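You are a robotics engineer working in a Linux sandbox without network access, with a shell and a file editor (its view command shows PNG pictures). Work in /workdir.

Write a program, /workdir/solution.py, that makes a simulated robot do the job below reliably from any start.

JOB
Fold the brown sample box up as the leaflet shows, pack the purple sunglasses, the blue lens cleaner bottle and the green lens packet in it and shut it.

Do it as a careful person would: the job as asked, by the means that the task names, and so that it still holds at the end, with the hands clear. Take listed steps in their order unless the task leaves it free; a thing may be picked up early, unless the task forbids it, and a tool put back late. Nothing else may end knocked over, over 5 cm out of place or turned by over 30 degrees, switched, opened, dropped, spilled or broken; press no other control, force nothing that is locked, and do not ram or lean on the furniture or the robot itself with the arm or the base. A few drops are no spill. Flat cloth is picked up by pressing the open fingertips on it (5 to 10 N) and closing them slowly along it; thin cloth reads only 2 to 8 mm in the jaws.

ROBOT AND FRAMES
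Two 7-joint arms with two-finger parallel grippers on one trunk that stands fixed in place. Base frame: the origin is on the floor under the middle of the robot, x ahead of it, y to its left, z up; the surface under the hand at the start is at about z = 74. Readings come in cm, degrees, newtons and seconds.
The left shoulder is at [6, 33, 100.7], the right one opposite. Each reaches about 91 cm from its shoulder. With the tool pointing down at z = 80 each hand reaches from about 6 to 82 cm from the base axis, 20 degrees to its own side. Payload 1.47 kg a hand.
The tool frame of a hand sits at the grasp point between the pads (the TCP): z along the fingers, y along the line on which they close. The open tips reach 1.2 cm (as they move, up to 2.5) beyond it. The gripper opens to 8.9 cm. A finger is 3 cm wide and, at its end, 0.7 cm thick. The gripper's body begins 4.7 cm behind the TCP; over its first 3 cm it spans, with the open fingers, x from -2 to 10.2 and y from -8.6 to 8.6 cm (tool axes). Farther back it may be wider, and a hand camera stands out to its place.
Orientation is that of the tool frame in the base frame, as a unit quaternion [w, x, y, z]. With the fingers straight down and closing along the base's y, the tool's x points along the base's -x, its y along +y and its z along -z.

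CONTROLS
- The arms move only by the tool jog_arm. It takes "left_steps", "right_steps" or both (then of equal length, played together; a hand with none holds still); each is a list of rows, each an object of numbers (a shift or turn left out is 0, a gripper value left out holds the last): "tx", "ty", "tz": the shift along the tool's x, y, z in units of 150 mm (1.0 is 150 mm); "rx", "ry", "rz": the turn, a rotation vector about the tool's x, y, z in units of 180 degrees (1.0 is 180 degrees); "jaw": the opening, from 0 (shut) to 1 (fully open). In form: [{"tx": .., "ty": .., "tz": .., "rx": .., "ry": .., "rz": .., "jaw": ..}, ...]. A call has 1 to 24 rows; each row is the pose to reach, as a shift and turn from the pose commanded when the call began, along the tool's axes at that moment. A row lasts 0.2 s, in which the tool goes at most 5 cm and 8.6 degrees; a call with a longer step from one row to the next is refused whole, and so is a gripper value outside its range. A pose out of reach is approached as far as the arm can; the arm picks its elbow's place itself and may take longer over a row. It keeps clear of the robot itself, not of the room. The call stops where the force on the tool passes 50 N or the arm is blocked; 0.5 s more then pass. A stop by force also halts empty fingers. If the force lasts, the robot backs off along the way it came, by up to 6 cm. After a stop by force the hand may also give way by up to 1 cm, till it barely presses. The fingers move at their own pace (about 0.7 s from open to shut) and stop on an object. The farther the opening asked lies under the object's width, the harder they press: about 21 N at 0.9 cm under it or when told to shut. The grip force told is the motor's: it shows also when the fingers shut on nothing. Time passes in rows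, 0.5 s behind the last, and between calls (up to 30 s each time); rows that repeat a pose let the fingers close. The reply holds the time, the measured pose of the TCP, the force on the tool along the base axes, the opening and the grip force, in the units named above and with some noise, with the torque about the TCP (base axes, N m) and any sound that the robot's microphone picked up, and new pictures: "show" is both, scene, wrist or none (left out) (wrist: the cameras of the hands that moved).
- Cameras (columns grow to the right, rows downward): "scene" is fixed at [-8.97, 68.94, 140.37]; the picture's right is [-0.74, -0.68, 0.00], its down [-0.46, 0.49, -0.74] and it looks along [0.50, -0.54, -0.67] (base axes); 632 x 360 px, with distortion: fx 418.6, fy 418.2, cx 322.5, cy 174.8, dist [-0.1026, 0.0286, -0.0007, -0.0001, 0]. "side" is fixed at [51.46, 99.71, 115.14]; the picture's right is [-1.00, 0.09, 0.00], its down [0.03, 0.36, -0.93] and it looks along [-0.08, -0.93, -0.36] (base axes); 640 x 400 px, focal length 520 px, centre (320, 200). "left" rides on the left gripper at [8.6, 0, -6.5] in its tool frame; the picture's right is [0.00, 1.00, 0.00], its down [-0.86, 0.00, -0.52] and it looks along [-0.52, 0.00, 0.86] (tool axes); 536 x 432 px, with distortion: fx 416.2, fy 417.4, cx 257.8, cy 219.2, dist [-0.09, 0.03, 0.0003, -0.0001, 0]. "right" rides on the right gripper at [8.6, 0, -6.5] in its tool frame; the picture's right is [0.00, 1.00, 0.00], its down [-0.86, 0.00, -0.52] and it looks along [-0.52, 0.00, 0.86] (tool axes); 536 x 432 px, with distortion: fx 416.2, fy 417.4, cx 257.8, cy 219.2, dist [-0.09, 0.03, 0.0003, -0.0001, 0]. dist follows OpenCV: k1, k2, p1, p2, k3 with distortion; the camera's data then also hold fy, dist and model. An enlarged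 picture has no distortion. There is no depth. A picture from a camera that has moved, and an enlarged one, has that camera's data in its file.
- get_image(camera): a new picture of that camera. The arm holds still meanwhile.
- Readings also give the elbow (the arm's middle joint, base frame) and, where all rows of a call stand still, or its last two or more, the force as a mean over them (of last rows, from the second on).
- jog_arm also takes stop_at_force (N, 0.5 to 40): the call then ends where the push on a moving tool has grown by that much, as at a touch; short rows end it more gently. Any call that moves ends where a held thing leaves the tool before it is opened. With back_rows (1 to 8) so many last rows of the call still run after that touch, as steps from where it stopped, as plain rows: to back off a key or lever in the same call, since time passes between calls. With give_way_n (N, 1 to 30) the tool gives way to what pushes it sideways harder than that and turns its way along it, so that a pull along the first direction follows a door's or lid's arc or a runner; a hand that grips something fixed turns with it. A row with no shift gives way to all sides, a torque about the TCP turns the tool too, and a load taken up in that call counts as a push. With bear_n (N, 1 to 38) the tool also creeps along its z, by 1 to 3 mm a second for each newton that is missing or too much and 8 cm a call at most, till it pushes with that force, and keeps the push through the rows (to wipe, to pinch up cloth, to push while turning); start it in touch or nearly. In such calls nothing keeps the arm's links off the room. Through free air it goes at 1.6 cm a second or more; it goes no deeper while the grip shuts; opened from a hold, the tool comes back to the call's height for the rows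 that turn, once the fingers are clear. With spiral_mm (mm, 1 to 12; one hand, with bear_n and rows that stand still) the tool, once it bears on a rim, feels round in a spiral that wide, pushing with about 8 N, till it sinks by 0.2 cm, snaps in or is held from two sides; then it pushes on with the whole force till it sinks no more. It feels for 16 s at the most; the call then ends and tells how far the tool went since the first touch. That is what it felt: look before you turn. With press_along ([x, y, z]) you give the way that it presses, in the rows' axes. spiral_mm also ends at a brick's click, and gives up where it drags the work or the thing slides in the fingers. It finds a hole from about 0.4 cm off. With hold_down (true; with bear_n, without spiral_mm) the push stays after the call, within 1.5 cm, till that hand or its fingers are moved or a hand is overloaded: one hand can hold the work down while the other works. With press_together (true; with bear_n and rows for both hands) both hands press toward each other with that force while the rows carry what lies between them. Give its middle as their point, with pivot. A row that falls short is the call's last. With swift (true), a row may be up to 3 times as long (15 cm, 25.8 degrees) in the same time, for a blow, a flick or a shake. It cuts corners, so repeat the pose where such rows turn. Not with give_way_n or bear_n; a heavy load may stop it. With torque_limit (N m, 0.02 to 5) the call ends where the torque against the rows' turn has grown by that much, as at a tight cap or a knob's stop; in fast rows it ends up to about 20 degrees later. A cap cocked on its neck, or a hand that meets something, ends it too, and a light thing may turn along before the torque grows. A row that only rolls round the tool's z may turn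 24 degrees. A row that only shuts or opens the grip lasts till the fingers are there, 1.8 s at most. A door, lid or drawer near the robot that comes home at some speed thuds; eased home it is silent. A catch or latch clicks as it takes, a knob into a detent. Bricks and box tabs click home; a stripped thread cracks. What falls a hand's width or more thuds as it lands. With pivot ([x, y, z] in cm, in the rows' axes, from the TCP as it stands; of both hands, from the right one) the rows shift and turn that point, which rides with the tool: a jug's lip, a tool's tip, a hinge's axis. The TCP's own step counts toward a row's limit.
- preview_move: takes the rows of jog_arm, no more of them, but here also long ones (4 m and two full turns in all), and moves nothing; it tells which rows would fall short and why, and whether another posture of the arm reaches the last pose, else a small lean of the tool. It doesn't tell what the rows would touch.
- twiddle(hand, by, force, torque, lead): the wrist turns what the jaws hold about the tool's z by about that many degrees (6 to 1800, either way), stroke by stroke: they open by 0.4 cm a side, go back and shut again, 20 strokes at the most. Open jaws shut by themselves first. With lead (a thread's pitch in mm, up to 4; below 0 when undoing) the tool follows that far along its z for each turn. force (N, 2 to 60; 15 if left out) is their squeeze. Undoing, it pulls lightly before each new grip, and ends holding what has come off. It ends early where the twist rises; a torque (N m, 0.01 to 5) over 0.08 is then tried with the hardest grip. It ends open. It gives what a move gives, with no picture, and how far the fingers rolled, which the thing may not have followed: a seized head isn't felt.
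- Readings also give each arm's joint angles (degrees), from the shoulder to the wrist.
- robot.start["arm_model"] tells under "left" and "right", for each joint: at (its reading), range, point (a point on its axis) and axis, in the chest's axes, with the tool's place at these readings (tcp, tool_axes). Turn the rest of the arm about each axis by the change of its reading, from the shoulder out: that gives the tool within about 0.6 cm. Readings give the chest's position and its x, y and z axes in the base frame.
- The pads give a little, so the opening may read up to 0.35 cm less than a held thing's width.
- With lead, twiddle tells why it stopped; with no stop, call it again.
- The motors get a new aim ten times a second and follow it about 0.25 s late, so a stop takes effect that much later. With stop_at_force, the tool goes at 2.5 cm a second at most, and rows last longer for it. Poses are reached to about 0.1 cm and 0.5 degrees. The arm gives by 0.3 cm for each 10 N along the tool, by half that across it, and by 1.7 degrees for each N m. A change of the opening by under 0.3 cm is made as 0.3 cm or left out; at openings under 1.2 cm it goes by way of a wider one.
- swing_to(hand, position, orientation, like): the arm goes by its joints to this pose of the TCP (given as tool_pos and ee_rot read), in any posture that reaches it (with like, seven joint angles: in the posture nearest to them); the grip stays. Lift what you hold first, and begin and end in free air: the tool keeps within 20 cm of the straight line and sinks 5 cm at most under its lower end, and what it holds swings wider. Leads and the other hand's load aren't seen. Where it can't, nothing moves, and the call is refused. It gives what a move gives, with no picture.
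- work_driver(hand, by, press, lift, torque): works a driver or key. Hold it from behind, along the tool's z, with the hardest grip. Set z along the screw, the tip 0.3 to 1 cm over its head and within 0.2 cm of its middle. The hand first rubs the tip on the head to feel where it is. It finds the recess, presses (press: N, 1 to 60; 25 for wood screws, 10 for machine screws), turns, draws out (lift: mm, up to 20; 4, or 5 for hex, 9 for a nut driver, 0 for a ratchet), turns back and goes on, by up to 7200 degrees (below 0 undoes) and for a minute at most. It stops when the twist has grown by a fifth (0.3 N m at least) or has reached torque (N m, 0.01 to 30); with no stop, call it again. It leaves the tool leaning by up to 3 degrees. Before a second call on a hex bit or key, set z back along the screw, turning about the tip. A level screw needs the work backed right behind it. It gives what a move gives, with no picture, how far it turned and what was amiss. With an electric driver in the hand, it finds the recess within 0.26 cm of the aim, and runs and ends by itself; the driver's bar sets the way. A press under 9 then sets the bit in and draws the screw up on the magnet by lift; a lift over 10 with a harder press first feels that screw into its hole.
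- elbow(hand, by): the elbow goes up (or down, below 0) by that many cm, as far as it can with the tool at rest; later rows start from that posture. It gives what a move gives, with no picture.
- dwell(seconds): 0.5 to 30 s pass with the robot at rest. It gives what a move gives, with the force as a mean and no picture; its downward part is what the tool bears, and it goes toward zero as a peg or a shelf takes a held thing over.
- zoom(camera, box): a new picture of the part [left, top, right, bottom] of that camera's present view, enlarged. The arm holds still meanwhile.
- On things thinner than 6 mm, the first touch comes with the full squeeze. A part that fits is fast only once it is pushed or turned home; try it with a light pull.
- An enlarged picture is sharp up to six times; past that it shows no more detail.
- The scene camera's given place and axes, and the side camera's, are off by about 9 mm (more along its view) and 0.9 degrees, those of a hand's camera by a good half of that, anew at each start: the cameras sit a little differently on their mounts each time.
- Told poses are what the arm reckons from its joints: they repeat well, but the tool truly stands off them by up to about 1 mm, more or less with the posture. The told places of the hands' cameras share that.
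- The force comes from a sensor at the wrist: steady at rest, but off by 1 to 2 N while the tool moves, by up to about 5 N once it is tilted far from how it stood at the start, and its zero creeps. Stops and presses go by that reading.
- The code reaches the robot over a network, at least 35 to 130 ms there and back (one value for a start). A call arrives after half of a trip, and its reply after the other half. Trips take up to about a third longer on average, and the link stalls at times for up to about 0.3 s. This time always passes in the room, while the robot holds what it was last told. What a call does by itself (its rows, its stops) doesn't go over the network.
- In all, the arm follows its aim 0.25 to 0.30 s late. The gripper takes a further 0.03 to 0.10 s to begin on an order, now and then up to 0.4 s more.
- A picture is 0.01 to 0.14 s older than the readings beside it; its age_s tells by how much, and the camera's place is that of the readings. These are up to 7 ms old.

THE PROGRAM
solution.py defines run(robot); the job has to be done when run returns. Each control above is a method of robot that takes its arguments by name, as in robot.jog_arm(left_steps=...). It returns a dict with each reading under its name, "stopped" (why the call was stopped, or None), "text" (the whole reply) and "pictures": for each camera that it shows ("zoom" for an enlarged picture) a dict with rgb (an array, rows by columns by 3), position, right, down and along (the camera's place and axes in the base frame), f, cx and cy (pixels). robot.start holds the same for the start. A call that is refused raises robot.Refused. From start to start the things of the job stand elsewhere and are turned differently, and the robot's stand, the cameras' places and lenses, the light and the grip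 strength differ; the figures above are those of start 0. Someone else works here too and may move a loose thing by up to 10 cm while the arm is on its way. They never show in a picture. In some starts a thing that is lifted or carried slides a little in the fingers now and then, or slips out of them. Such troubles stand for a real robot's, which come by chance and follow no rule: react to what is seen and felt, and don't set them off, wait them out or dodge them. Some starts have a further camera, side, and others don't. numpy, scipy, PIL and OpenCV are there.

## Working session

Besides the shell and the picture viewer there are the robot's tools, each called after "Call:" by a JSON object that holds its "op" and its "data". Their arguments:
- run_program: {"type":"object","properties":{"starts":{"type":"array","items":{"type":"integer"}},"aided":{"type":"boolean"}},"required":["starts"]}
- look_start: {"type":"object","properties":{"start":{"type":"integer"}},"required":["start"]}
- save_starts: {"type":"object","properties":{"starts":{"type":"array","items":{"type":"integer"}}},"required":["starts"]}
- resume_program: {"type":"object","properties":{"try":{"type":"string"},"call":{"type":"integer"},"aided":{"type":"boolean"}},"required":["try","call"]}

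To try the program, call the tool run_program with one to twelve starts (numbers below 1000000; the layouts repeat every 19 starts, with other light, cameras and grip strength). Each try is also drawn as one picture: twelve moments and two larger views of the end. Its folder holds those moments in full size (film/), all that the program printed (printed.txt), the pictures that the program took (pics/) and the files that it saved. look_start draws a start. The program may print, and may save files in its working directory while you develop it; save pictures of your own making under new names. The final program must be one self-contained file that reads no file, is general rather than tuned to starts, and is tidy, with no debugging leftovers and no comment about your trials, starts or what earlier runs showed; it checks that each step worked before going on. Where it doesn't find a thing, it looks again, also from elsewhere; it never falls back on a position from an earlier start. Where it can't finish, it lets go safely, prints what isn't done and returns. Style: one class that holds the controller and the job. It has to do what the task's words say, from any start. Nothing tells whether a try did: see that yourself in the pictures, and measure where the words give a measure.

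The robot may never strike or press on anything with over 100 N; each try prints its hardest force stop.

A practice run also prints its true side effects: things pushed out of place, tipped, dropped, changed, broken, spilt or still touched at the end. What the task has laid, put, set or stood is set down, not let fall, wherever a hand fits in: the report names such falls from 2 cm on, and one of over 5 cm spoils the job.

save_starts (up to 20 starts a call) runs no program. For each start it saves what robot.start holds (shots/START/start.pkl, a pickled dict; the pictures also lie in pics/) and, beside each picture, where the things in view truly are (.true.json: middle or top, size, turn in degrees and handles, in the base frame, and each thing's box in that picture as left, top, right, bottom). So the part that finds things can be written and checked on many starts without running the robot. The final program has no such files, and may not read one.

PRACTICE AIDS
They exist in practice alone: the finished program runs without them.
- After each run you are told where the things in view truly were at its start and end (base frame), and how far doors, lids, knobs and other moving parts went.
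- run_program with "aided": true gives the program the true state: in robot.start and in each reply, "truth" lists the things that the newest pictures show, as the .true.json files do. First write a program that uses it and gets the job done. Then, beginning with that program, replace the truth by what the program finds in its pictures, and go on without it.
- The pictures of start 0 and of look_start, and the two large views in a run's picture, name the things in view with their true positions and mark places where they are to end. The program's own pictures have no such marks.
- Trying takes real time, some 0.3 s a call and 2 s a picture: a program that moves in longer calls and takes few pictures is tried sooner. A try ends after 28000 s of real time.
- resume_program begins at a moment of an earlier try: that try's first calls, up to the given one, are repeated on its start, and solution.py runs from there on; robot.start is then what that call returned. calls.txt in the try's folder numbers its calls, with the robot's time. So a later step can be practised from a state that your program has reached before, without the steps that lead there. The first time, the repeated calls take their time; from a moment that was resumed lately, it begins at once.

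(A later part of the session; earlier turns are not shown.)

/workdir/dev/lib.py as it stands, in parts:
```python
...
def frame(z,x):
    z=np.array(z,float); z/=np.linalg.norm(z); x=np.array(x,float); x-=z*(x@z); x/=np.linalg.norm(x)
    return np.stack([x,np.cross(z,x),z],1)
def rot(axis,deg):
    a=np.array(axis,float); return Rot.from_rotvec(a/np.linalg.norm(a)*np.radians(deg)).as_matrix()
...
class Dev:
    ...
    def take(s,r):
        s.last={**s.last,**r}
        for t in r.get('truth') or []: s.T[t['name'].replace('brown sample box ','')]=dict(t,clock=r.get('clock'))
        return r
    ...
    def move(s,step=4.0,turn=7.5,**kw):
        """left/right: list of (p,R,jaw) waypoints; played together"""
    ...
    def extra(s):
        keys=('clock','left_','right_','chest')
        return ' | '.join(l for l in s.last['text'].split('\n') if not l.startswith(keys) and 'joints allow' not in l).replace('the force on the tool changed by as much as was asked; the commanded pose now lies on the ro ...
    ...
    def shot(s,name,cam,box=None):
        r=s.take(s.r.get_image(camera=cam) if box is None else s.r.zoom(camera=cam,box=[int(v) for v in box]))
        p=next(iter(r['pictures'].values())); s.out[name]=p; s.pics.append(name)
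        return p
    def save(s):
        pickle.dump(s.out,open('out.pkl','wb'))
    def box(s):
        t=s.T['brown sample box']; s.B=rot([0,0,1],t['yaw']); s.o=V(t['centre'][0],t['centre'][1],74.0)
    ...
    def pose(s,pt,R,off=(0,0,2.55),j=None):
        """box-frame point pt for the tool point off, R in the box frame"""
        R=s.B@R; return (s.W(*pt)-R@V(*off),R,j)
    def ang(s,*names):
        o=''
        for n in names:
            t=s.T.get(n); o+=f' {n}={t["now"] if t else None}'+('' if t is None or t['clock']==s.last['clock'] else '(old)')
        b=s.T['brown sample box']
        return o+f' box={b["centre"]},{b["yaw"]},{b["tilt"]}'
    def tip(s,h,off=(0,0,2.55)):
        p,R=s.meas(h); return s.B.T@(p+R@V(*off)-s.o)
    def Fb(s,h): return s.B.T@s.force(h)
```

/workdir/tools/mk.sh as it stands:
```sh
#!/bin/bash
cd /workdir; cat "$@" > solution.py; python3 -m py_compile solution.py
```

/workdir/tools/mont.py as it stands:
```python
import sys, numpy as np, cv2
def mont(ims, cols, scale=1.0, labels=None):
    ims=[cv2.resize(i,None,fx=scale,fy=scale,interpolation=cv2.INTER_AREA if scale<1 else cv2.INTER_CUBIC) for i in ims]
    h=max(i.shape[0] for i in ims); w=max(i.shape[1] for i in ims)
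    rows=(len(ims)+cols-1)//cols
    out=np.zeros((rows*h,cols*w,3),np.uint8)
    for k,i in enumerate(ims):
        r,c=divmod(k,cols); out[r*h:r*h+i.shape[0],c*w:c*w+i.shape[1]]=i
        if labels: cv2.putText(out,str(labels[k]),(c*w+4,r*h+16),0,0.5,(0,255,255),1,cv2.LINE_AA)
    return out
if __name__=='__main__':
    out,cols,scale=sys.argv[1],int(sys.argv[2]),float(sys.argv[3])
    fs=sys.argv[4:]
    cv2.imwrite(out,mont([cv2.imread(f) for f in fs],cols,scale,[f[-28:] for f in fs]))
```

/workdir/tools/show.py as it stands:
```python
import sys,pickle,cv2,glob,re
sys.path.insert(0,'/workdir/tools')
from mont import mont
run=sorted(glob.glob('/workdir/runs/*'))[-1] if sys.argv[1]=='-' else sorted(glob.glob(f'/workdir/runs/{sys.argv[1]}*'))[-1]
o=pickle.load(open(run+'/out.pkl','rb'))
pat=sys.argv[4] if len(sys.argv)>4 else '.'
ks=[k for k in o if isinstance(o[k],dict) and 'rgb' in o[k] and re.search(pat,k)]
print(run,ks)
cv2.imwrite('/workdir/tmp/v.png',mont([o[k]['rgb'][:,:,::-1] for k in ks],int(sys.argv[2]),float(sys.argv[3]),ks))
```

Call:
{"op": "run_program", "data": {"starts": [7], "aided": true}}

```text
start 7: the program ran to its end; ended at 75 s after 33 calls; force stops 0; side effects: sample box is still touched; picture: runs/007_start7/film.png
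truly, at the start (base frame, cm): brown sample box middle [41.4, 15.5, 74.1], turned -92.0 degrees; purple sunglasses middle [33.6, -15.5, 76.3], turned 104.0 degrees; brown sample box inside top [41.6, 15.5, 74.3], turned -92.0 degrees; blue lens cleaner bottle middle [42.9, -17.9, 75.6], turned 108.0 degrees; green lens packet middle [40.9, -9.7, 75.4], turned 99.0 degrees; goods tray middle [38.4, -14.4, 74.5], turned 104.0 degrees; brown sample box left side middle [41.7, 26.9, 74.1], turned to 0.0 degrees (shut 90.0, open 0.0); brown sample box back wall middle [51.1, 15.3, 74.1], turned to -0.0 degrees (shut 90.0, open 0.0); brown sample box front wall middle [31.7, 15.8, 74.1], turned to -0.0 degrees (shut 90.0, open 0.0); brown sample box left back ear middle [51.3, 26.6, 74.1], turned to 0.0 degrees (shut 90.0, open 0.0); brown sample box left front ear middle [31.8, 27.2, 74.1], turned to -0.0 degrees (shut 90.0, open 0.0); brown sample box wall top middle [29.1, 15.9, 74.1], turned to -0.0 degrees (shut 90.0, open 0.0); brown sample box right side middle [41.1, 4.1, 74.1], turned to 0.0 degrees (shut 90.0, open 0.0); brown sample box inner wall middle [26.6, 16.0, 74.1], turned to 0.0 degrees (shut 90.0, open 0.0); brown sample box right back ear middle [50.7, 3.9, 74.1], turned to 0.0 degrees (shut 90.0, open 0.0); brown sample box right front ear middle [31.1, 4.4, 74.1], turned to -0.0 degrees (shut 90.0, open 0.0)
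truly, at the end (base frame, cm): brown sample box middle [41.6, 15.4, 74.1], turned -92.0 degrees; purple sunglasses middle [33.6, -15.5, 76.3], turned 104.0 degrees; brown sample box inside top [41.7, 15.4, 74.3], turned -92.0 degrees; blue lens cleaner bottle middle [42.9, -17.9, 75.6], turned 108.0 degrees; green lens packet middle [40.9, -9.7, 75.4], turned 99.0 degrees; brown sample box right side middle [41.2, 4.0, 74.1], turned to 0.0 degrees (shut 90.0, open 0.0); brown sample box left side middle [41.9, 26.8, 74.2], turned to 0.0 degrees (shut 90.0, open 0.0); brown sample box back wall middle [51.2, 15.1, 74.1], turned to 0.0 degrees (shut 90.0, open 0.0); brown sample box front wall middle [31.9, 15.7, 74.2], turned to 0.0 degrees (shut 90.0, open 0.0); brown sample box right front ear middle [31.3, 4.3, 74.2], turned to 0.0 degrees (shut 90.0, open 0.0); brown sample box right back ear middle [50.8, 3.7, 74.2], turned to 0.0 degrees (shut 90.0, open 0.0); brown sample box left back ear middle [51.5, 26.5, 74.2], turned to 0.0 degrees (shut 90.0, open 0.0); brown sample box wall top middle [29.3, 15.7, 74.2], turned to -0.0 degrees (shut 90.0, open 0.0); brown sample box left front ear middle [32.0, 27.1, 74.2], turned to -0.0 degrees (shut 90.0, open 0.0); brown sample box inner wall middle [26.8, 15.8, 74.2], turned to -0.0 degrees (shut 90.0, open 0.0); goods tray middle [38.4, -14.4, 74.5], turned 104.0 degrees
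truly, parts that move: brown sample box left side turns from 90 (shut) to 0 (open) degrees: 0 at the start, 0 to 0 on the way, 0 at the end; brown sample box back wall turns from 90 (shut) to 0 (open) degrees: -0 at the start, -0 to -0 on the way, 0 at the end; brown sample box front wall turns from 90 (shut) to 0 (open) degrees: -0 at the start, -0 to -0 on the way, 0 at the end; brown sample box left back ear turns from 90 (shut) to 0 (open) degrees: 0 at the start, 0 to 0 on the way, 0 at the end; brown sample box left front ear turns from 90 (shut) to 0 (open) degrees: -0 at the start, -0 to -0 on the way, -0 at the end; brown sample box wall top turns from 90 (shut) to 0 (open) degrees: -0 at the start, -0 to -0 on the way, -0 at the end; brown sample box right side turns from 90 (shut) to 0 (open) degrees: 0 at the start, 0 to 0 on the way, 0 at the end; brown sample box inner wall turns from 90 (shut) to 0 (open) degrees: 0 at the start, 0 to 0 on the way, -0 at the end
L p=[41.6  18.77 76.67] e=[0.   0.   0.01] a=0.0 F=[-2.5  3.4 13.2] w=0.0 R p=[40.96  0.91 76.58] e=[0. 0. 0.] a=0.0 F=[0.4 1.  1.3] w=0.0 stopped in row 10 (right hand): touch
[13.56  0.06  0.17]  right side=-0.0 box=[41.5, 15.4, 74.1],-92.0,0
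5 [13.53 -0.03  0.47] [-0.71  0.38  0.4 ] [-3.01 -2.71 12.7 ]  right side=-0.0 box=[41.5, 15.4, 74.1],-92.0,0 
10 [13.44  0.02  0.93] [-0.51  0.18  0.4 ] [-3.12 -2.41 13.1 ]  right side=-0.0 box=[41.5, 15.4, 74.1],-92.0,0 
 right side=-0.0(old) box=[41.5, 15.4, 74.1],-92.0,0
15 [13.34  0.03  1.23] [-0.71  0.18  0.2 ] [-3.4  -2.92 13.9 ]  right side=-0.0 box=[41.5, 15.4, 74.1],-92.0,0 
20 [13.27  0.04  1.69] [-0.4  -0.01  0.5 ] [-2.72 -2.3  12.1 ]  right side=-0.0 box=[41.5, 15.4, 74.1],-92.0,0 
30 [12.92  0.02  2.33] [-0.21  0.19 -0.1 ] [-2.81 -2.5  12.3 ]  right side=-0.0 box=[41.5, 15.4, 74.1],-92.0,0 
 right side=-0.0(old) box=[41.5, 15.4, 74.1],-92.0,0
40 [12.45 -0.03  2.96] [-0.61  0.18  0.1 ] [-3.21 -2.51 13.  ]  right side=-0.0 box=[41.5, 15.4, 74.1],-92.0,0 
50 [11.9  -0.02  3.49] [-1.01  0.26  0.5 ] [-2.91 -2.5  13.  ]  right side=-0.0 box=[41.5, 15.4, 74.1],-92.0,0 
60 [11.21 -0.07  3.93] [-0.51  0.38  0.  ] [-2.91 -2.7  12.7 ]  right side=-0.0 box=[41.5, 15.4, 74.1],-92.0,0 
 right side=-0.0(old) box=[41.5, 15.4, 74.1],-92.0,0
70 [10.52 -0.    4.28] [-0.71  0.18  0.5 ] [-1.49 -3.15 13.1 ]  right side=-0.0 box=[41.5, 15.4, 74.1],-92.0,0 
10 [10.02  0.03  3.2 ] [-0.81  0.37  0.2 ] [-3.68 -3.63 16.  ]  right side=0.0 box=[41.5, 15.4, 74.1],-92.0,0 
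   back  right side=0.0 box=[41.5, 15.4, 74.1],-92.0,0
9.3 [ 9.26 -0.04  3.23] [-0.71  0.18  0.2 ] [-2.61 -2.49 13.4 ]  right side=0.0 box=[41.5, 15.4, 74.1],-92.0,0 
   back  right side=0.0 box=[41.5, 15.4, 74.1],-92.0,0
8.7 [ 8.72 -0.03  3.22] [-0.9   0.07 -0.1 ] [-3.07 -3.81 15.9 ]  right side=0.0 box=[41.5, 15.4, 74.1],-92.0,0 
   back  right side=0.0 box=[41.5, 15.4, 74.1],-92.0,0
8.0 [ 8.06 -0.03  3.23] [-0.7   0.08  0.3 ] [-3.48 -3.52 16.3 ]  right side=0.0 box=[41.5, 15.4, 74.1],-92.0,0 
   back  right side=0.0 box=[41.5, 15.4, 74.1],-92.0,0
7.3 [7.31 0.02 3.24] [-0.61  0.28  0.5 ] [-3.27 -3.82 16.1 ]  right side=0.0 box=[41.5, 15.4, 74.1],-92.0,0 
   back  right side=0.0 box=[41.5, 15.4, 74.1],-92.0,0
6.5 [6.47 0.03 3.21] [-1.01  0.36  0.4 ] [-2.21 -2.48 12.1 ]  right side=0.0 box=[41.5, 15.4, 74.1],-92.0,0 
   back  right side=0.0 box=[41.5, 15.4, 74.1],-92.0,0
 right side=0.0 box=[41.5, 15.4, 74.1],-92.0,0
 right side=0.0 box=[41.6, 15.4, 74.1],-92.0,0
```

```bash
cd /workdir; head -8 runs/007_start7/printed.txt | cut -c1-220; python3 tools/show.py 007 4 0.7
```

```text
above t=2.0 L p=[41.54 18.86 84.47] e=[ 0.02  0.01 -0.06] a=0.4 F=[0.3 0.1 0. ] w=0.0 R p=[40.79  0.07 84.51] e=[-0.07  0.   -0.  ] a=0.4 F=[0.4 0.6 0.1] w=0.0 
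above t=4.4 L p=[41.5  18.83 77.53] e=[-0.02 -0.02  0.  ] a=0.3 F=[ 0.3 -0.2  0. ] w=0.0 R p=[40.82  0.06 77.51] e=[-0.04 -0.01 -0.  ] a=0.3 F=[0.3 0.4 0.3] w=0.0 
table t=6.4 R p=[40.8   0.03 76.48] e=[0. 0. 0.] a=0.0 F=[0.1 0.4 0.7] w=0.0 stopped in row 7 (right hand): touch
[15.05 -0.06 -0.03]
hold t=8.2 L p=[41.6  18.77 76.66] e=[0. 0. 0.] a=0.0 F=[-2.6  3.3 13.7] w=0.0 
[-2.92  0.08  0.13]
edge t=11.4 L p=[41.6  18.77 76.67] e=[0.   0.   0.01] a=0.0 F=[-2.5  3.4 13.2] w=0.0 R p=[40.96  0.91 76.58] e=[0. 0. 0.] a=0.0 F=[0.4 1.  1.3] w=0.0 stopped in row 10 (right hand): touch
[13.56  0.06  0.17]  right side=-0.0 box=[41.5, 15.4, 74.1],-92.0,0
/workdir/runs/007_start7 ['s10', 's30', 's60', 'end']
```

View /workdir/tmp/v.png

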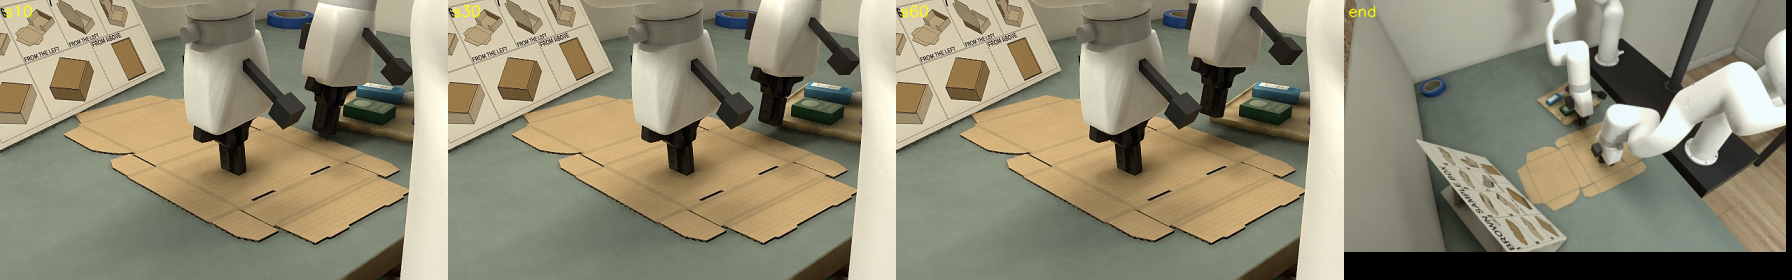

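```bash
cd /workdir; cat > dev/e3.py <<'E'
def run(robot):
    d=Dev(robot); d.box()
    D=frame([0,0,-1],[0,-1,0])
    RL=rot([0,1,0],-8)@D
    d.move(left=d.pose((-3,0,8),RL,j=0),right=d.pose((15,0,8),D,j=0))
    d.move(left=d.pose((-3,0,1),RL,j=0))
    d.move(left=[d.pose((-3,0,0.5),RL)]*6,bear_n=10,hold_down=True)
    tests=[('back0',D,(0,0.6,2.55),0),('back6',rot([0,1,0],6)@D,(0,0.6,2.55),0),('back-6',rot([0,1,0],-6)@D,(0,0.6,2.55),0),
      ('side0',rot([0,0,1],90)@D,(1.5,0,2.55),0),
      ('in0',rot([0,1,0],-4)@D,(0,-3.54,1.94),0.8),]
    for name,R,off,j in tests:
        d.box()
        d.move(right=[d.pose((14.5,0,3),R,off,j)]*3)
        d.move(right=d.pose((14.5,0,0.6),R,off)); f0=d.Fb('right')
        d.move(right=d.pose((14.5,0,-1),R,off),step=0.2,stop_at_force=2); z=d.tip('right',off)[2]; print(name,'table',d.tip('right',off))
        z+=0.03
        for X in np.arange(13.9,13.0,-0.1):
            d.move(right=d.pose((X,0,z),R,off)); f=d.Fb('right')-f0
            print('  ',d.tip('right',off),f.round(1),d.ang('right side'))
            if f[0]>3: break
        for dz in (0.2,0.4,0.7,1.0):
            d.move(right=d.pose((X-dz*dz/9,0,z+dz),R,off)); f=d.Fb('right')-f0
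            print('  up',d.tip('right',off),f.round(1),d.ang('right side'))
        d.move(right=d.pose((14.5,0,1.5),R,off))
    d.save()
E
tools/mk.sh dev/lib.py dev/e3.py
```

```text
(no output)
```

Call:
{"op": "run_program", "data": {"starts": [7], "aided": true}}

```text
start 7: the program ran to its end; ended at 78 s after 78 calls; force stops 0; side effects: sample box is still touched; picture: runs/008_start7/film.png
truly, at the start (base frame, cm): brown sample box middle [41.4, 15.5, 74.1], turned -92.0 degrees; purple sunglasses middle [33.6, -15.5, 76.3], turned 104.0 degrees; brown sample box inside top [41.6, 15.5, 74.3], turned -92.0 degrees; blue lens cleaner bottle middle [42.9, -17.9, 75.6], turned 108.0 degrees; green lens packet middle [40.9, -9.7, 75.4], turned 99.0 degrees; goods tray middle [38.4, -14.4, 74.5], turned 104.0 degrees; brown sample box left side middle [41.7, 26.9, 74.1], turned to 0.0 degrees (shut 90.0, open 0.0); brown sample box back wall middle [51.1, 15.3, 74.1], turned to -0.0 degrees (shut 90.0, open 0.0); brown sample box front wall middle [31.7, 15.8, 74.1], turned to -0.0 degrees (shut 90.0, open 0.0); brown sample box left back ear middle [51.3, 26.6, 74.1], turned to 0.0 degrees (shut 90.0, open 0.0); brown sample box left front ear middle [31.8, 27.2, 74.1], turned to -0.0 degrees (shut 90.0, open 0.0); brown sample box wall top middle [29.1, 15.9, 74.1], turned to -0.0 degrees (shut 90.0, open 0.0); brown sample box right side middle [41.1, 4.1, 74.1], turned to 0.0 degrees (shut 90.0, open 0.0); brown sample box inner wall middle [26.6, 16.0, 74.1], turned to 0.0 degrees (shut 90.0, open 0.0); brown sample box right back ear middle [50.7, 3.9, 74.1], turned to 0.0 degrees (shut 90.0, open 0.0); brown sample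 box right front ear middle [31.1, 4.4, 74.1], turned to -0.0 degrees (shut 90.0, open 0.0)
truly, at the end (base frame, cm): brown sample box middle [41.5, 15.5, 74.1], turned -92.0 degrees; purple sunglasses middle [33.6, -15.5, 76.3], turned 104.0 degrees; brown sample box inside top [41.6, 15.5, 74.3], turned -92.0 degrees; blue lens cleaner bottle middle [42.9, -17.9, 75.6], turned 108.0 degrees; green lens packet middle [40.9, -9.7, 75.4], turned 99.0 degrees; brown sample box right side middle [41.1, 4.1, 74.2], turned to 0.0 degrees (shut 90.0, open 0.0); brown sample box left side middle [41.8, 26.9, 74.2], turned to 0.0 degrees (shut 90.0, open 0.0); brown sample box right back ear middle [50.7, 3.8, 74.2], turned to 0.0 degrees (shut 90.0, open 0.0); brown sample box right front ear middle [31.2, 4.4, 74.2], turned to 0.0 degrees (shut 90.0, open 0.0); brown sample box back wall middle [51.1, 15.2, 74.1], turned to 0.0 degrees (shut 90.0, open 0.0); brown sample box front wall middle [31.8, 15.8, 74.2], turned to 0.0 degrees (shut 90.0, open 0.0); brown sample box left back ear middle [51.4, 26.6, 74.2], turned to 0.0 degrees (shut 90.0, open 0.0); brown sample box wall top middle [29.2, 15.8, 74.2], turned to -0.0 degrees (shut 90.0, open 0.0); brown sample box left front ear middle [31.9, 27.2, 74.2], turned to 0.0 degrees (shut 90.0, open 0.0); brown sample box inner wall middle [26.7, 15.9, 74.2], turned to -0.0 degrees (shut 90.0, open 0.0); brown sample box right lid wing middle [60.3, 4.5, 74.1], turned to -0.0 degrees (shut 90.0, open 0.0)
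truly, parts that move: brown sample box left side turns from 90 (shut) to 0 (open) degrees: 0 at the start, 0 to 0 on the way, 0 at the end; brown sample box back wall turns from 90 (shut) to 0 (open) degrees: -0 at the start, -0 to -0 on the way, 0 at the end; brown sample box front wall turns from 90 (shut) to 0 (open) degrees: -0 at the start, -0 to -0 on the way, 0 at the end; brown sample box left back ear turns from 90 (shut) to 0 (open) degrees: 0 at the start, 0 to 0 on the way, 0 at the end; brown sample box left front ear turns from 90 (shut) to 0 (open) degrees: -0 at the start, -0 to -0 on the way, 0 at the end; brown sample box wall top turns from 90 (shut) to 0 (open) degrees: -0 at the start, -0 to -0 on the way, -0 at the end; brown sample box right side turns from 90 (shut) to 0 (open) degrees: 0 at the start, 0 to 3.3 on the way, 0 at the end; brown sample box inner wall turns from 90 (shut) to 0 (open) degrees: 0 at the start, 0 to 0 on the way, -0 at the end
6 -0.7]  right side=3.3 box=[41.5, 15.5, 74.1],-92.0,0
  up [13.46  0.01  0.58] [-0.   0.2  0. ]  right side=0.6 box=[41.5, 15.5, 74.1],-92.0,0
  up [13.37  0.05  0.92] [-0.3  0.5  0.2]  right side=0.6 box=[41.5, 15.5, 74.1],-92.0,0
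side0 table [14.46  0.02  0.21]
   [14.21 -0.1   0.22] [-0.6 -0.7 -0.1]  right side=-0.0 box=[41.5, 15.5, 74.1],-92.0,0
   [14.12 -0.05  0.22] [-0.3 -0.3  0.3]  right side=-0.0 box=[41.5, 15.5, 74.1],-92.0,0
   [14.04 -0.02  0.22] [-0.6 -0.1  0.2]  right side=-0.0 box=[41.5, 15.5, 74.1],-92.0,0
   [13.9   0.    0.26] [-0.6 -0.   0.2]  right side=-0.0 box=[41.5, 15.5, 74.1],-92.0,0
   [13.8  -0.06  0.26] [-0.2 -0.1  0.5]  right side=-0.0 box=[41.5, 15.5, 74.1],-92.0,0
   [13.72 -0.04  0.28] [-0.8 -0.1  0.9]  right side=-0.0 box=[41.5, 15.5, 74.1],-92.0,0
   [13.6   0.02  0.21] [-0.6 -0.   0.9]  right side=-0.0 box=[41.5, 15.5, 74.1],-92.0,0
   [13.48 -0.05  0.2 ] [-0.6 -0.3  0.6]  right side=-0.0 box=[41.5, 15.5, 74.1],-92.0,0
   [13.39 -0.01  0.23] [-0.5 -0.4  0.4]  right side=-0.0 box=[41.5, 15.5, 74.1],-92.0,0
   [13.28 -0.07  0.22] [-0.6 -0.3  0. ]  right side=-0.0 box=[41.5, 15.5, 74.1],-92.0,0
  up [13.28 -0.08  0.46] [-0.7 -0.8  0.3]  right side=-0.0 box=[41.5, 15.5, 74.1],-92.0,0
  up [13.3  -0.09  0.58] [-0.8 -0.5  0. ]  right side=-0.0 box=[41.5, 15.5, 74.1],-92.0,0
  up [13.22 -0.06  0.89] [-0.4 -0.4  0. ]  right side=-0.0 box=[41.5, 15.5, 74.1],-92.0,0
  up [13.28 -0.03  1.26] [-0.5 -0.5  0.3]  right side=-0.0 box=[41.5, 15.5, 74.1],-92.0,0
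in0 table [14.82 -0.09  0.64]
   [13.86  0.05  0.69] [ 0.3  0.  -1. ]  right side=0.0 box=[41.5, 15.5, 74.1],-92.0,0
   [13.79  0.08  0.67] [ 0.3  0.2 -0.9]  right side=0.0 box=[41.5, 15.5, 74.1],-92.0,0
   [13.65  0.05  0.7 ] [ 0.3  0.8 -1.3]  right side=0.0 box=[41.5, 15.5, 74.1],-92.0,0
   [13.57  0.07  0.69] [ 0.2  0.5 -1.2]  right side=0.0 box=[41.5, 15.5, 74.1],-92.0,0
   [13.5   0.1   0.74] [ 0.2  0.7 -1.6]  right side=0.0 box=[41.5, 15.5, 74.1],-92.0,0
   [13.38  0.08  0.73] [ 1.5  1.6 -0.5]  right side=0.0 box=[41.5, 15.5, 74.1],-92.0,0
   [13.33  0.05  0.7 ] [ 3.5  1.8 -0.1]  right side=0.0 box=[41.5, 15.5, 74.1],-92.0,0
  up [13.35  0.06  0.77] [ 3.1  1.3 -1.8]  right side=0.0 box=[41.5, 15.5, 74.1],-92.0,0
  up [13.34  0.02  0.98] [ 2.7  1.5 -3.6]  right side=0.0 box=[41.5, 15.5, 74.1],-92.0,0
  up [13.2   0.02  1.42] [-0.   1.2 -2.5]  right side=0.0 box=[41.5, 15.5, 74.1],-92.0,0
  up [13.12  0.08  1.65] [-0.3  0.7 -3. ]  right side=0.0 box=[41.5, 15.5, 74.1],-92.0,0
```

```bash
cd /workdir; head -42 runs/008_start7/printed.txt | cut -c1-62; python3 -c "
import cv2,glob
fs=sorted(glob.glob('runs/008_start7/film/*'))
print(fs)
cv2.imwrite('tmp/a.png',cv2.imread(fs[-1]))"
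```

```text
back0 table [14.53 -0.02 -0.09]
   [13.86  0.02 -0.11] [-0.3 -0.  -0.1]  right side=0.0 box=[4
   [13.77  0.02 -0.06] [-0.4 -0.1  0. ]  right side=0.0 box=[4
   [13.77  0.03 -0.08] [-0.3 -0.   0.1]  right side=0.0 box=[4
   [13.63  0.02  0.01] [0.7 0.9 2.6]  right side=-0.0 box=[41.
   [13.6   0.01  0.01] [ 1.6 -0.3  3.2]  right side=-0.0 box=[
   [13.47  0.05  0.1 ] [ 3.  -0.4  5.9]  right side=-0.0 box=[
  up [13.44  0.03  0.18] [ 1.3 -0.4  2.7]  right side=-0.0 box
  up [13.42  0.02  0.26] [-0.3 -0.3  0.3]  right side=-0.0 box
  up [13.33  0.05  0.63] [-0.8 -0.   0.4]  right side=-0.0 box
  up [13.36  0.03  0.96] [-0.4 -0.   0.1]  right side=-0.0 box
back6 table [14.53 -0.04  0.  ]
   [13.83  0.03  0.01] [-0.5 -0.1 -0.2]  right side=-0.0 box=[
   [13.74  0.05  0.04] [ 0.  -0.2 -0.3]  right side=-0.0 box=[
   [13.64  0.12  0.05] [-0.2  0.1  0.3]  right side=-0.0 box=[
   [13.54  0.08  0.14] [1.1 0.2 2.3]  right side=-0.0 box=[41.
   [13.54  0.08  0.14] [1.1 0.3 2.5]  right side=-0.0 box=[41.
   [13.42  0.08  0.17] [ 2.7 -0.2  4.1]  right side=-0.0 box=[
   [13.34  0.09  0.16] [3.1 0.  4.7]  right side=-0.0 box=[41.
  up [13.28  0.03  0.22] [0.  0.  0.1]  right side=-0.0 box=[4
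  up [13.26  0.06  0.43] [ 0.1  0.  -0.3]  right side=-0.0 box
  up [13.21  0.08  0.77] [-0.5 -0.  -0.3]  right side=-0.0 box
  up [13.18  0.06  1.02] [-0.3 -0.   0. ]  right side=-0.0 box
back-6 table [14.47  0.05 -0.12]
   [13.85  0.   -0.09] [-0.5  0.5  0.4]  right side=-0.0 box=[
   [13.78  0.02 -0.1 ] [-0.5  0.6  0.3]  right side=-0.0 box=[
   [13.74  0.05 -0.09] [0.7 0.1 0.7]  right side=-0.0 box=[41.
   [13.72  0.02 -0.1 ] [2.2 1.1 0.9]  right side=-0.0 box=[41.
   [13.7   0.02 -0.1 ] [4.2 0.2 2.2]  right side=-0.0 box=[41.
  up [13.69  0.03 -0.01] [ 3.3  0.4 -0.1]  right side=1.1 box=
  up [13.71  0.03  0.18] [ 2.9  0.6 -0.7]  right side=3.3 box=
  up [13.46  0.01  0.58] [-0.   0.2  0. ]  right side=0.6 box=
  up [13.37  0.05  0.92] [-0.3  0.5  0.2]  right side=0.6 box=
side0 table [14.46  0.02  0.21]
   [14.21 -0.1   0.22] [-0.6 -0.7 -0.1]  right side=-0.0 box=[
   [14.12 -0.05  0.22] [-0.3 -0.3  0.3]  right side=-0.0 box=[
   [14.04 -0.02  0.22] [-0.6 -0.1  0.2]  right side=-0.0 box=[
   [13.9   0.    0.26] [-0.6 -0.   0.2]  right side=-0.0 box=[
   [13.8  -0.06  0.26] [-0.2 -0.1  0.5]  right side=-0.0 box=[
   [13.72 -0.04  0.28] [-0.8 -0.1  0.9]  right side=-0.0 box=[
   [13.6   0.02  0.21] [-0.6 -0.   0.9]  right side=-0.0 box=[
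   [13.48 -0.05  0.2 ] [-0.6 -0.3  0.6]  right side=-0.0 box=[
['runs/008_start7/film/00_0s.png', 'runs/008_start7/film/01_6s.png', 'runs/008_start7/film/02_17s.png', 'runs/008_start7/film/03_23s.png', 'runs/008_start7/film/04_29s.png', 'runs/008_start7/film/05_34s.png', 'runs/008_start7/film/06_49s.png', 'runs/008_start7/film/07_54s.png', 'runs/008_start7/film/08_60s.png', 'runs/008_start7/film/09_66s.png', 'runs/008_start7/film/10_77s.png', 'runs/008_start7/film/11_78s.png']
```

View /workdir/tmp/a.png

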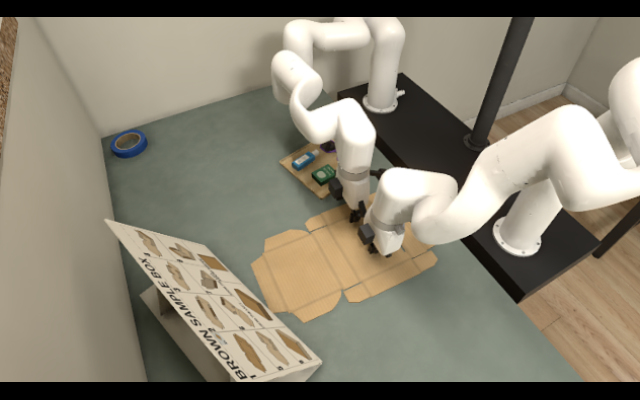

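```bash
cd /workdir; cat > dev/e3.py <<'E'
def run(robot):
    d=Dev(robot); d.box()
    D=frame([0,0,-1],[0,-1,0])
    RL=rot([0,1,0],-8)@D
    d.move(left=d.pose((-6,0,8),RL,j=0),right=d.pose((15,0,8),D,j=0))
    d.move(left=d.pose((-6,0,1),RL,j=0))
    d.move(left=[d.pose((-6,0,0.5),RL)]*6,bear_n=10,hold_down=True)
    Z=rot([0,0,1],90)@D
    tests=[('in5',rot([0,1,0],5)@D,(0,-3.54,1.94),0.8),('in15',rot([0,1,0],15)@D,(0,-2.64,2.32),0.6),('in30',rot([0,1,0],30)@D,(0,-2.64,2.32),0.6),
      ('side0',Z,(-1.5,0,2.55),0),('side-10',rot([0,1,0],-10)@Z,(-1.5,0,2.55),0),('back-15',rot([0,1,0],-15)@D,(0,0.6,2.55),0),]
    for name,R,off,j in tests:
        d.box()
        d.move(right=[d.pose((14.2,0,3),R,off,j)]*3)
        d.move(right=d.pose((14.2,0,0.6),R,off)); f0=d.Fb('right')
        d.move(right=d.pose((14.2,0,-1),R,off),step=0.2,stop_at_force=2); z=d.tip('right',off)[2]; print(name,'table',d.tip('right',off))
        z+=0.03
        for X in np.arange(13.8,13.0,-0.1):
            d.move(right=d.pose((X,0,z),R,off)); f=d.Fb('right')-f0
            if np.abs(f).max()>1: print('  ',d.tip('right',off)[::2],f[::2].round(1),d.T['right side']['now'])
            if f[0]>3: break
        for dz in (0.2,0.4,0.7,1.0):
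            d.move(right=d.pose((X-dz*dz/9,0,z+dz),R,off)); f=d.Fb('right')-f0
            print('  up',d.tip('right',off)[::2],f[::2].round(1),d.T['right side']['now'])
        d.move(right=d.pose((14.5,0,1.5),R,off)); print('  back',d.T['right side']['now'])
    d.save()
E
tools/mk.sh dev/lib.py dev/e3.py
```

```text
(no output)
```

Call:
{"op": "run_program", "data": {"starts": [7], "aided": true}}

```text
start 7: the program ran to its end; ended at 101 s after 101 calls; force stops 0; side effects: sample box is still touched; picture: runs/009_start7/film.png
truly, at the start (base frame, cm): brown sample box middle [41.4, 15.5, 74.1], turned -92.0 degrees; purple sunglasses middle [33.6, -15.5, 76.3], turned 104.0 degrees; brown sample box inside top [41.6, 15.5, 74.3], turned -92.0 degrees; blue lens cleaner bottle middle [42.9, -17.9, 75.6], turned 108.0 degrees; green lens packet middle [40.9, -9.7, 75.4], turned 99.0 degrees; goods tray middle [38.4, -14.4, 74.5], turned 104.0 degrees; brown sample box left side middle [41.7, 26.9, 74.1], turned to 0.0 degrees (shut 90.0, open 0.0); brown sample box back wall middle [51.1, 15.3, 74.1], turned to -0.0 degrees (shut 90.0, open 0.0); brown sample box front wall middle [31.7, 15.8, 74.1], turned to -0.0 degrees (shut 90.0, open 0.0); brown sample box left back ear middle [51.3, 26.6, 74.1], turned to 0.0 degrees (shut 90.0, open 0.0); brown sample box left front ear middle [31.8, 27.2, 74.1], turned to -0.0 degrees (shut 90.0, open 0.0); brown sample box wall top middle [29.1, 15.9, 74.1], turned to -0.0 degrees (shut 90.0, open 0.0); brown sample box right side middle [41.1, 4.1, 74.1], turned to 0.0 degrees (shut 90.0, open 0.0); brown sample box inner wall middle [26.6, 16.0, 74.1], turned to 0.0 degrees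 (shut 90.0, open 0.0); brown sample box right back ear middle [50.7, 3.9, 74.1], turned to 0.0 degrees (shut 90.0, open 0.0); brown sample box right front ear middle [31.1, 4.4, 74.1], turned to -0.0 degrees (shut 90.0, open 0.0)
truly, at the end (base frame, cm): brown sample box middle [41.6, 15.5, 74.1], turned -92.0 degrees; purple sunglasses middle [33.6, -15.5, 76.3], turned 104.0 degrees; brown sample box inside top [41.7, 15.4, 74.3], turned -92.0 degrees; blue lens cleaner bottle middle [42.9, -17.9, 75.6], turned 108.0 degrees; green lens packet middle [40.9, -9.7, 75.4], turned 99.0 degrees; brown sample box left side middle [41.9, 26.9, 74.2], turned to 0.5 degrees (shut 90.0, open 0.0); brown sample box right side middle [41.2, 4.0, 74.2], turned to -0.0 degrees (shut 90.0, open 0.0); brown sample box left back ear middle [51.5, 26.5, 74.2], turned to 0.1 degrees (shut 90.0, open 0.0); brown sample box left front ear middle [32.0, 27.2, 74.2], turned to 0.0 degrees (shut 90.0, open 0.0); brown sample box back wall middle [51.2, 15.1, 74.2], turned to 0.0 degrees (shut 90.0, open 0.0); brown sample box front wall middle [31.9, 15.8, 74.2], turned to 0.0 degrees (shut 90.0, open 0.0); brown sample box right front ear middle [31.3, 4.4, 74.2], turned to 0.0 degrees (shut 90.0, open 0.0); brown sample box right back ear middle [50.8, 3.8, 74.2], turned to 0.0 degrees (shut 90.0, open 0.0); brown sample box wall top middle [29.3, 15.9, 74.2], turned to -0.0 degrees (shut 90.0, open 0.0); brown sample box inner wall middle [26.8, 15.9, 74.2], turned to -0.0 degrees (shut 90.0, open 0.0); goods tray middle [38.4, -14.4, 74.5], turned 104.0 degrees
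truly, parts that move: brown sample box left side turns from 90 (shut) to 0 (open) degrees: 0 at the start, 0 to 0.5 on the way, 0.5 at the end; brown sample box back wall turns from 90 (shut) to 0 (open) degrees: -0 at the start, -0 to 0.1 on the way, 0 at the end; brown sample box front wall turns from 90 (shut) to 0 (open) degrees: -0 at the start, -0 to -0 on the way, 0 at the end; brown sample box left back ear turns from 90 (shut) to 0 (open) degrees: 0 at the start, 0 to 0.1 on the way, 0.1 at the end; brown sample box left front ear turns from 90 (shut) to 0 (open) degrees: -0 at the start, -0 to -0 on the way, 0 at the end; brown sample box wall top turns from 90 (shut) to 0 (open) degrees: -0 at the start, -0 to -0 on the way, -0 at the end; brown sample box right side turns from 90 (shut) to 0 (open) degrees: 0 at the start, 0 to 5.9 on the way, -0 at the end; brown sample box inner wall turns from 90 (shut) to 0 (open) degrees: 0 at the start, 0 to 0 on the way, -0 at the end
in5 table [14.16  0.02 -0.05]
   [13.58 -0.04] [2.4 1.5] -0.0
   [13.53 -0.02] [4.2 1.9] -0.0
  up [13.5   0.04] [3.8 0. ] 0.9
  up [13.52  0.23] [ 3.2 -0.4] 3.0
  up [13.5   0.46] [ 3.4 -1. ] 5.9
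  up [13.23  0.97] [-0.1  0.1] 0.2
  back 0.2
in15 table [14.23 -0.05  0.07]
   [13.47  0.17] [1.3 1. ] -0.0
   [13.45  0.21] [2.2 2.6] -0.0
   [13.29  0.26] [2.9 3.5] -0.0
   [13.27  0.24] [3.6 4.7] -0.0
  up [13.15  0.33] [0.6 0.7] -0.0
  up [13.05  0.47] [-0.  -0.5] -0.0
  up [13.07  0.76] [-0.1 -0.3] -0.0
  up [12.98  1.07] [-0.1 -0.6] -0.0
  back -0.0
in30 table [14.2  -0.02  0.22]
   [13.37  0.33] [0.9 1.4] -0.0
   [13.36  0.33] [2.1 3.1] -0.0
   [13.34  0.34] [2.8 3.7] -0.0
   [13.16  0.42] [2.6 4.1] -0.0
   [13.16  0.42] [2.4 4. ] -0.0
  up [13.07  0.49] [1.2 2.2] -0.0
  up [12.94  0.6 ] [0.  0.1] -0.0
  up [12.98  0.95] [-0.3  0. ] -0.0
  up [12.86  1.28] [-0.2 -0.2] -0.0
  back -0.0
side0 table [14.19 -0.11  1.41]
  up [12.98  4.05] [-0.1  0.3] -0.0
  up [12.99  4.26] [-0.3  0.5] -0.0
  up [12.99  4.56] [-0.1  0.1] -0.0
  up [12.88  4.91] [0.1 0.2] -0.0
  back -0.0
side-10 table [14.19 -0.12  1.33]
  up [13.01  3.97] [0.6 0.2] -0.0
  up [12.92  4.18] [0.5 0.2] -0.0
  up [12.92  4.52] [0.2 0.4] -0.0
  up [12.84  4.81] [-0.1  0.2] -0.0
  back -0.0
back-15 table [14.19 -0.15  1.43]
  up [13.01  4.16] [ 0.  -0.2] -0.0
  up [12.95  4.28] [ 0.1 -0.2] -0.0
  up [12.95  4.61] [ 0.  -0.2] -0.0
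  up [12.86  4.91] [-0.1 -0.3] -0.0
  back -0.0
```

```bash
cd /workdir
cat > dev/e3.py <<'E'
def run(robot):
    d=Dev(robot); d.box()
    D=frame([0,0,-1],[0,-1,0])
    RL=rot([0,1,0],-8)@D
    d.move(left=d.pose((-6.5,0,8),RL,j=0),right=d.pose((15,0,8),D,j=0))
    d.move(left=d.pose((-6.5,0,1),RL,j=0))
    d.move(left=[d.pose((-6.5,0,0.5),RL)]*6,bear_n=18,hold_down=True)
    R,off,j=rot([0,1,0],4)@D,(0,-3.54,1.94),0.8
    d.box()
    d.move(right=[d.pose((14.2,0,3),R,off,j)]*3)
    d.move(right=d.pose((14.2,0,0.6),R,off)); f0=d.Fb('right')
    d.move(right=d.pose((14.2,0,-1),R,off),step=0.2,stop_at_force=2); z=d.tip('right',off)[2]; print('table',d.tip('right',off))
    def pr(tag): print(tag,d.tip('right',off)[::2],(d.Fb('right')-f0)[::2].round(1),d.T['right side']['now'],d.Fb('left').round(1),d.T['brown sample box']['centre'],d.T['brown sample box']['tilt'],d.extra())
    X=13.25
    d.move(right=d.pose((X,0,z),R,off),step=0.3); pr('push')
    for a in (4,8,12,16,22,30,40):
        t=np.radians(a)
        d.move(right=d.pose((X-4.5*(1-np.cos(t))+0.3*np.sin(t),0,z+4.3*np.sin(t)),R,off)); pr(a)
    d.shot('a','scene',[250,130,430,260])
    for X in (12,11,10,9.5,9,8.3,7.6,7):
        d.move(right=d.pose((X,0,2.3),R,off),step=1); pr(X)
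        d.move(right=d.pose((13,0,1.5),R,off),step=1.5); pr('     back')
    d.shot('b','scene',[250,130,430,260])
    d.take(robot.dwell(seconds=10)); pr('10s')
    d.take(robot.dwell(seconds=30)); pr('40s')
    d.save()
E
tools/mk.sh dev/lib.py dev/e3.py
```

```text
(no output)
```

Call:
{"op": "run_program", "data": {"starts": [7], "aided": true}}

```text
start 7: the program ran to its end; ended at 82 s after 34 calls; force stops 0; side effects: sample box is still touched; picture: runs/010_start7/film.png
truly, at the start (base frame, cm): brown sample box middle [41.4, 15.5, 74.1], turned -92.0 degrees; purple sunglasses middle [33.6, -15.5, 76.3], turned 104.0 degrees; brown sample box inside top [41.6, 15.5, 74.3], turned -92.0 degrees; blue lens cleaner bottle middle [42.9, -17.9, 75.6], turned 108.0 degrees; green lens packet middle [40.9, -9.7, 75.4], turned 99.0 degrees; goods tray middle [38.4, -14.4, 74.5], turned 104.0 degrees; brown sample box left side middle [41.7, 26.9, 74.1], turned to 0.0 degrees (shut 90.0, open 0.0); brown sample box back wall middle [51.1, 15.3, 74.1], turned to -0.0 degrees (shut 90.0, open 0.0); brown sample box front wall middle [31.7, 15.8, 74.1], turned to -0.0 degrees (shut 90.0, open 0.0); brown sample box left back ear middle [51.3, 26.6, 74.1], turned to 0.0 degrees (shut 90.0, open 0.0); brown sample box left front ear middle [31.8, 27.2, 74.1], turned to -0.0 degrees (shut 90.0, open 0.0); brown sample box wall top middle [29.1, 15.9, 74.1], turned to -0.0 degrees (shut 90.0, open 0.0); brown sample box right side middle [41.1, 4.1, 74.1], turned to 0.0 degrees (shut 90.0, open 0.0); brown sample box inner wall middle [26.6, 16.0, 74.1], turned to 0.0 degrees (shut 90.0, open 0.0); brown sample box right back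 ear middle [50.7, 3.9, 74.1], turned to 0.0 degrees (shut 90.0, open 0.0); brown sample box right front ear middle [31.1, 4.4, 74.1], turned to -0.0 degrees (shut 90.0, open 0.0)
truly, at the end (base frame, cm): brown sample box middle [41.7, 15.5, 74.1], turned -92.0 degrees; purple sunglasses middle [33.6, -15.5, 76.3], turned 104.0 degrees; brown sample box inside top [41.9, 15.5, 74.3], turned -92.0 degrees; blue lens cleaner bottle middle [42.9, -17.9, 75.6], turned 108.0 degrees; green lens packet middle [40.9, -9.7, 75.4], turned 99.0 degrees; brown sample box right side middle [41.3, 4.1, 74.2], turned to 0.0 degrees (shut 90.0, open 0.0); brown sample box left side middle [42.2, 26.9, 74.2], turned to 0.1 degrees (shut 90.0, open 0.0); brown sample box right front ear middle [31.4, 4.5, 74.2], turned to 0.0 degrees (shut 90.0, open 0.0); brown sample box right back ear middle [50.9, 3.8, 74.2], turned to 0.0 degrees (shut 90.0, open 0.0); brown sample box left back ear middle [51.8, 26.5, 74.2], turned to 0.0 degrees (shut 90.0, open 0.0); brown sample box left front ear middle [32.2, 27.2, 74.2], turned to -0.0 degrees (shut 90.0, open 0.0); brown sample box back wall middle [51.4, 15.1, 74.1], turned to 0.0 degrees (shut 90.0, open 0.0); brown sample box front wall middle [32.1, 15.8, 74.2], turned to 0.0 degrees (shut 90.0, open 0.0); brown sample box wall top middle [29.5, 15.9, 74.2], turned to -0.0 degrees (shut 90.0, open 0.0); brown sample box inner wall middle [26.9, 16.0, 74.2], turned to -0.0 degrees (shut 90.0, open 0.0); brown sample box left lid wing middle [61.2, 25.2, 74.2], turned to 0.1 degrees (shut 90.0, open 0.0)
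truly, parts that move: brown sample box left side turns from 90 (shut) to 0 (open) degrees: 0 at the start, 0 to 0.1 on the way, 0.1 at the end; brown sample box back wall turns from 90 (shut) to 0 (open) degrees: -0 at the start, -0 to -0 on the way, 0 at the end; brown sample box front wall turns from 90 (shut) to 0 (open) degrees: -0 at the start, -0 to -0 on the way, 0 at the end; brown sample box left back ear turns from 90 (shut) to 0 (open) degrees: 0 at the start, 0 to 0 on the way, 0 at the end; brown sample box left front ear turns from 90 (shut) to 0 (open) degrees: -0 at the start, -0 to -0 on the way, -0 at the end; brown sample box wall top turns from 90 (shut) to 0 (open) degrees: -0 at the start, -0 to -0 on the way, -0 at the end; brown sample box right side turns from 90 (shut) to 0 (open) degrees: 0 at the start, 0 to 8.4 on the way, 0 at the end; brown sample box inner wall turns from 90 (shut) to 0 (open) degrees: 0 at the start, 0 to 0 on the way, -0 at the end
table [14.24 -0.   -0.06]
push [13.55 -0.1 ] [4.9 2.3] -0.0 [-3.7 -5.4 19.3] [41.5, 15.5, 74.1] 0 
4 [13.56  0.05] [ 4.8 -0.5] 1.3 [-3.9 -5.4 18.9] [41.5, 15.5, 74.1] 0 
8 [13.56  0.31] [ 4.4 -1.7] 5.1 [-3.8 -5.2 18.8] [41.5, 15.5, 74.1] 0 
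12 [13.54  0.59] [ 4.8 -2. ] 8.4 [-3.7 -5.1 19. ] [41.5, 15.5, 74.2] 0 
16 [13.18  1.09] [ 0.3 -0.2] -0.0 [-3.6 -4.7 18.6] [41.5, 15.5, 74.1] 0 
22 [13.09  1.55] [ 0.4 -0.2] -0.0 [-3.4 -5.  19.2] [41.5, 15.5, 74.1] 0 
30 [12.82  2.16] [-0.2  0.3] -0.0 [-3.5 -4.8 19. ] [41.5, 15.5, 74.1] 0 
40 [12.41  2.68] [ 0.2 -0.1] -0.0 [-3.3 -4.6 18.5] [41.5, 15.5, 74.1] 0 
12 [11.99  2.28] [0.1 0.3] -0.0 [-3.6 -4.8 18.4] [41.6, 15.5, 74.1] 0 
     back [13.03  1.51] [-0.4 -0.2] -0.0 [-2.5 -1.8 13.4] [41.6, 15.5, 74.1] 0 
11 [11.01  2.28] [ 0.4 -0.1] -0.0 [-2.5 -3.6 18. ] [41.6, 15.5, 74.1] 0 
     back [13.    1.54] [0.1 0. ] -0.0 [-2.8 -3.4 17.8] [41.6, 15.5, 74.1] 0 
10 [10.   2.3] [-0.2 -0.4] -0.0 [-2.3 -3.3 17.2] [41.6, 15.5, 74.1] 0 
     back [13.    1.52] [ 0.6 -0.1] -0.0 [-2.8 -3.3 18.5] [41.6, 15.5, 74.1] 0 
9.5 [9.52 2.28] [0.1 0.1] -0.0 [-2.  -3.3 17.4] [41.6, 15.4, 74.1] 0 
     back [13.02  1.52] [-0.1 -0.1] -0.0 [-2.6 -3.2 17.3] [41.6, 15.4, 74.1] 0 
9 [9.07 2.24] [0.3 0. ] -0.0 [-1.9 -3.1 17.2] [41.6, 15.4, 74.1] 0 
     back [13.    1.54] [0.2 0.1] -0.0 [-2.4 -3.3 17.8] [41.6, 15.4, 74.1] 0 
8.3 [8.37 2.31] [0.7 0. ] -0.0 [-2.  -3.3 17.9] [41.6, 15.4, 74.1] 0 
     back [13.01  1.52] [ 0.  -0.2] -0.0 [-2.4 -3.  17.3] [41.6, 15.4, 74.1] 0 
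7.6 [7.9  2.16] [9.1 1.4] 0.0 [-4.1 -3.3 14.3] [41.6, 15.5, 74.1] 0 
     back [12.99  1.52] [ 0.1 -0.1] 0.0 [-2.5 -3.8 17.7] [41.6, 15.5, 74.1] 0 
7 [7.52 2.02] [14.7  1.3] 0.0 [-9.5 -2.4 14.6] [41.7, 15.6, 74.1] 0 
     back [13.01  1.5 ] [-0.1  0.3] 0.0 [-4.6 -1.7 18.9] [41.7, 15.6, 74.1] 0 
10s [13.01  1.48] [-0.4  0.3] 0.0 [-3.6 -1.3 18.3] [41.7, 15.6, 74.1] 0 
40s [13.01  1.48] [-0.2  0.4] 0.0 [-2.5 -0.5 17.7] [41.7, 15.5, 74.1] 0
```

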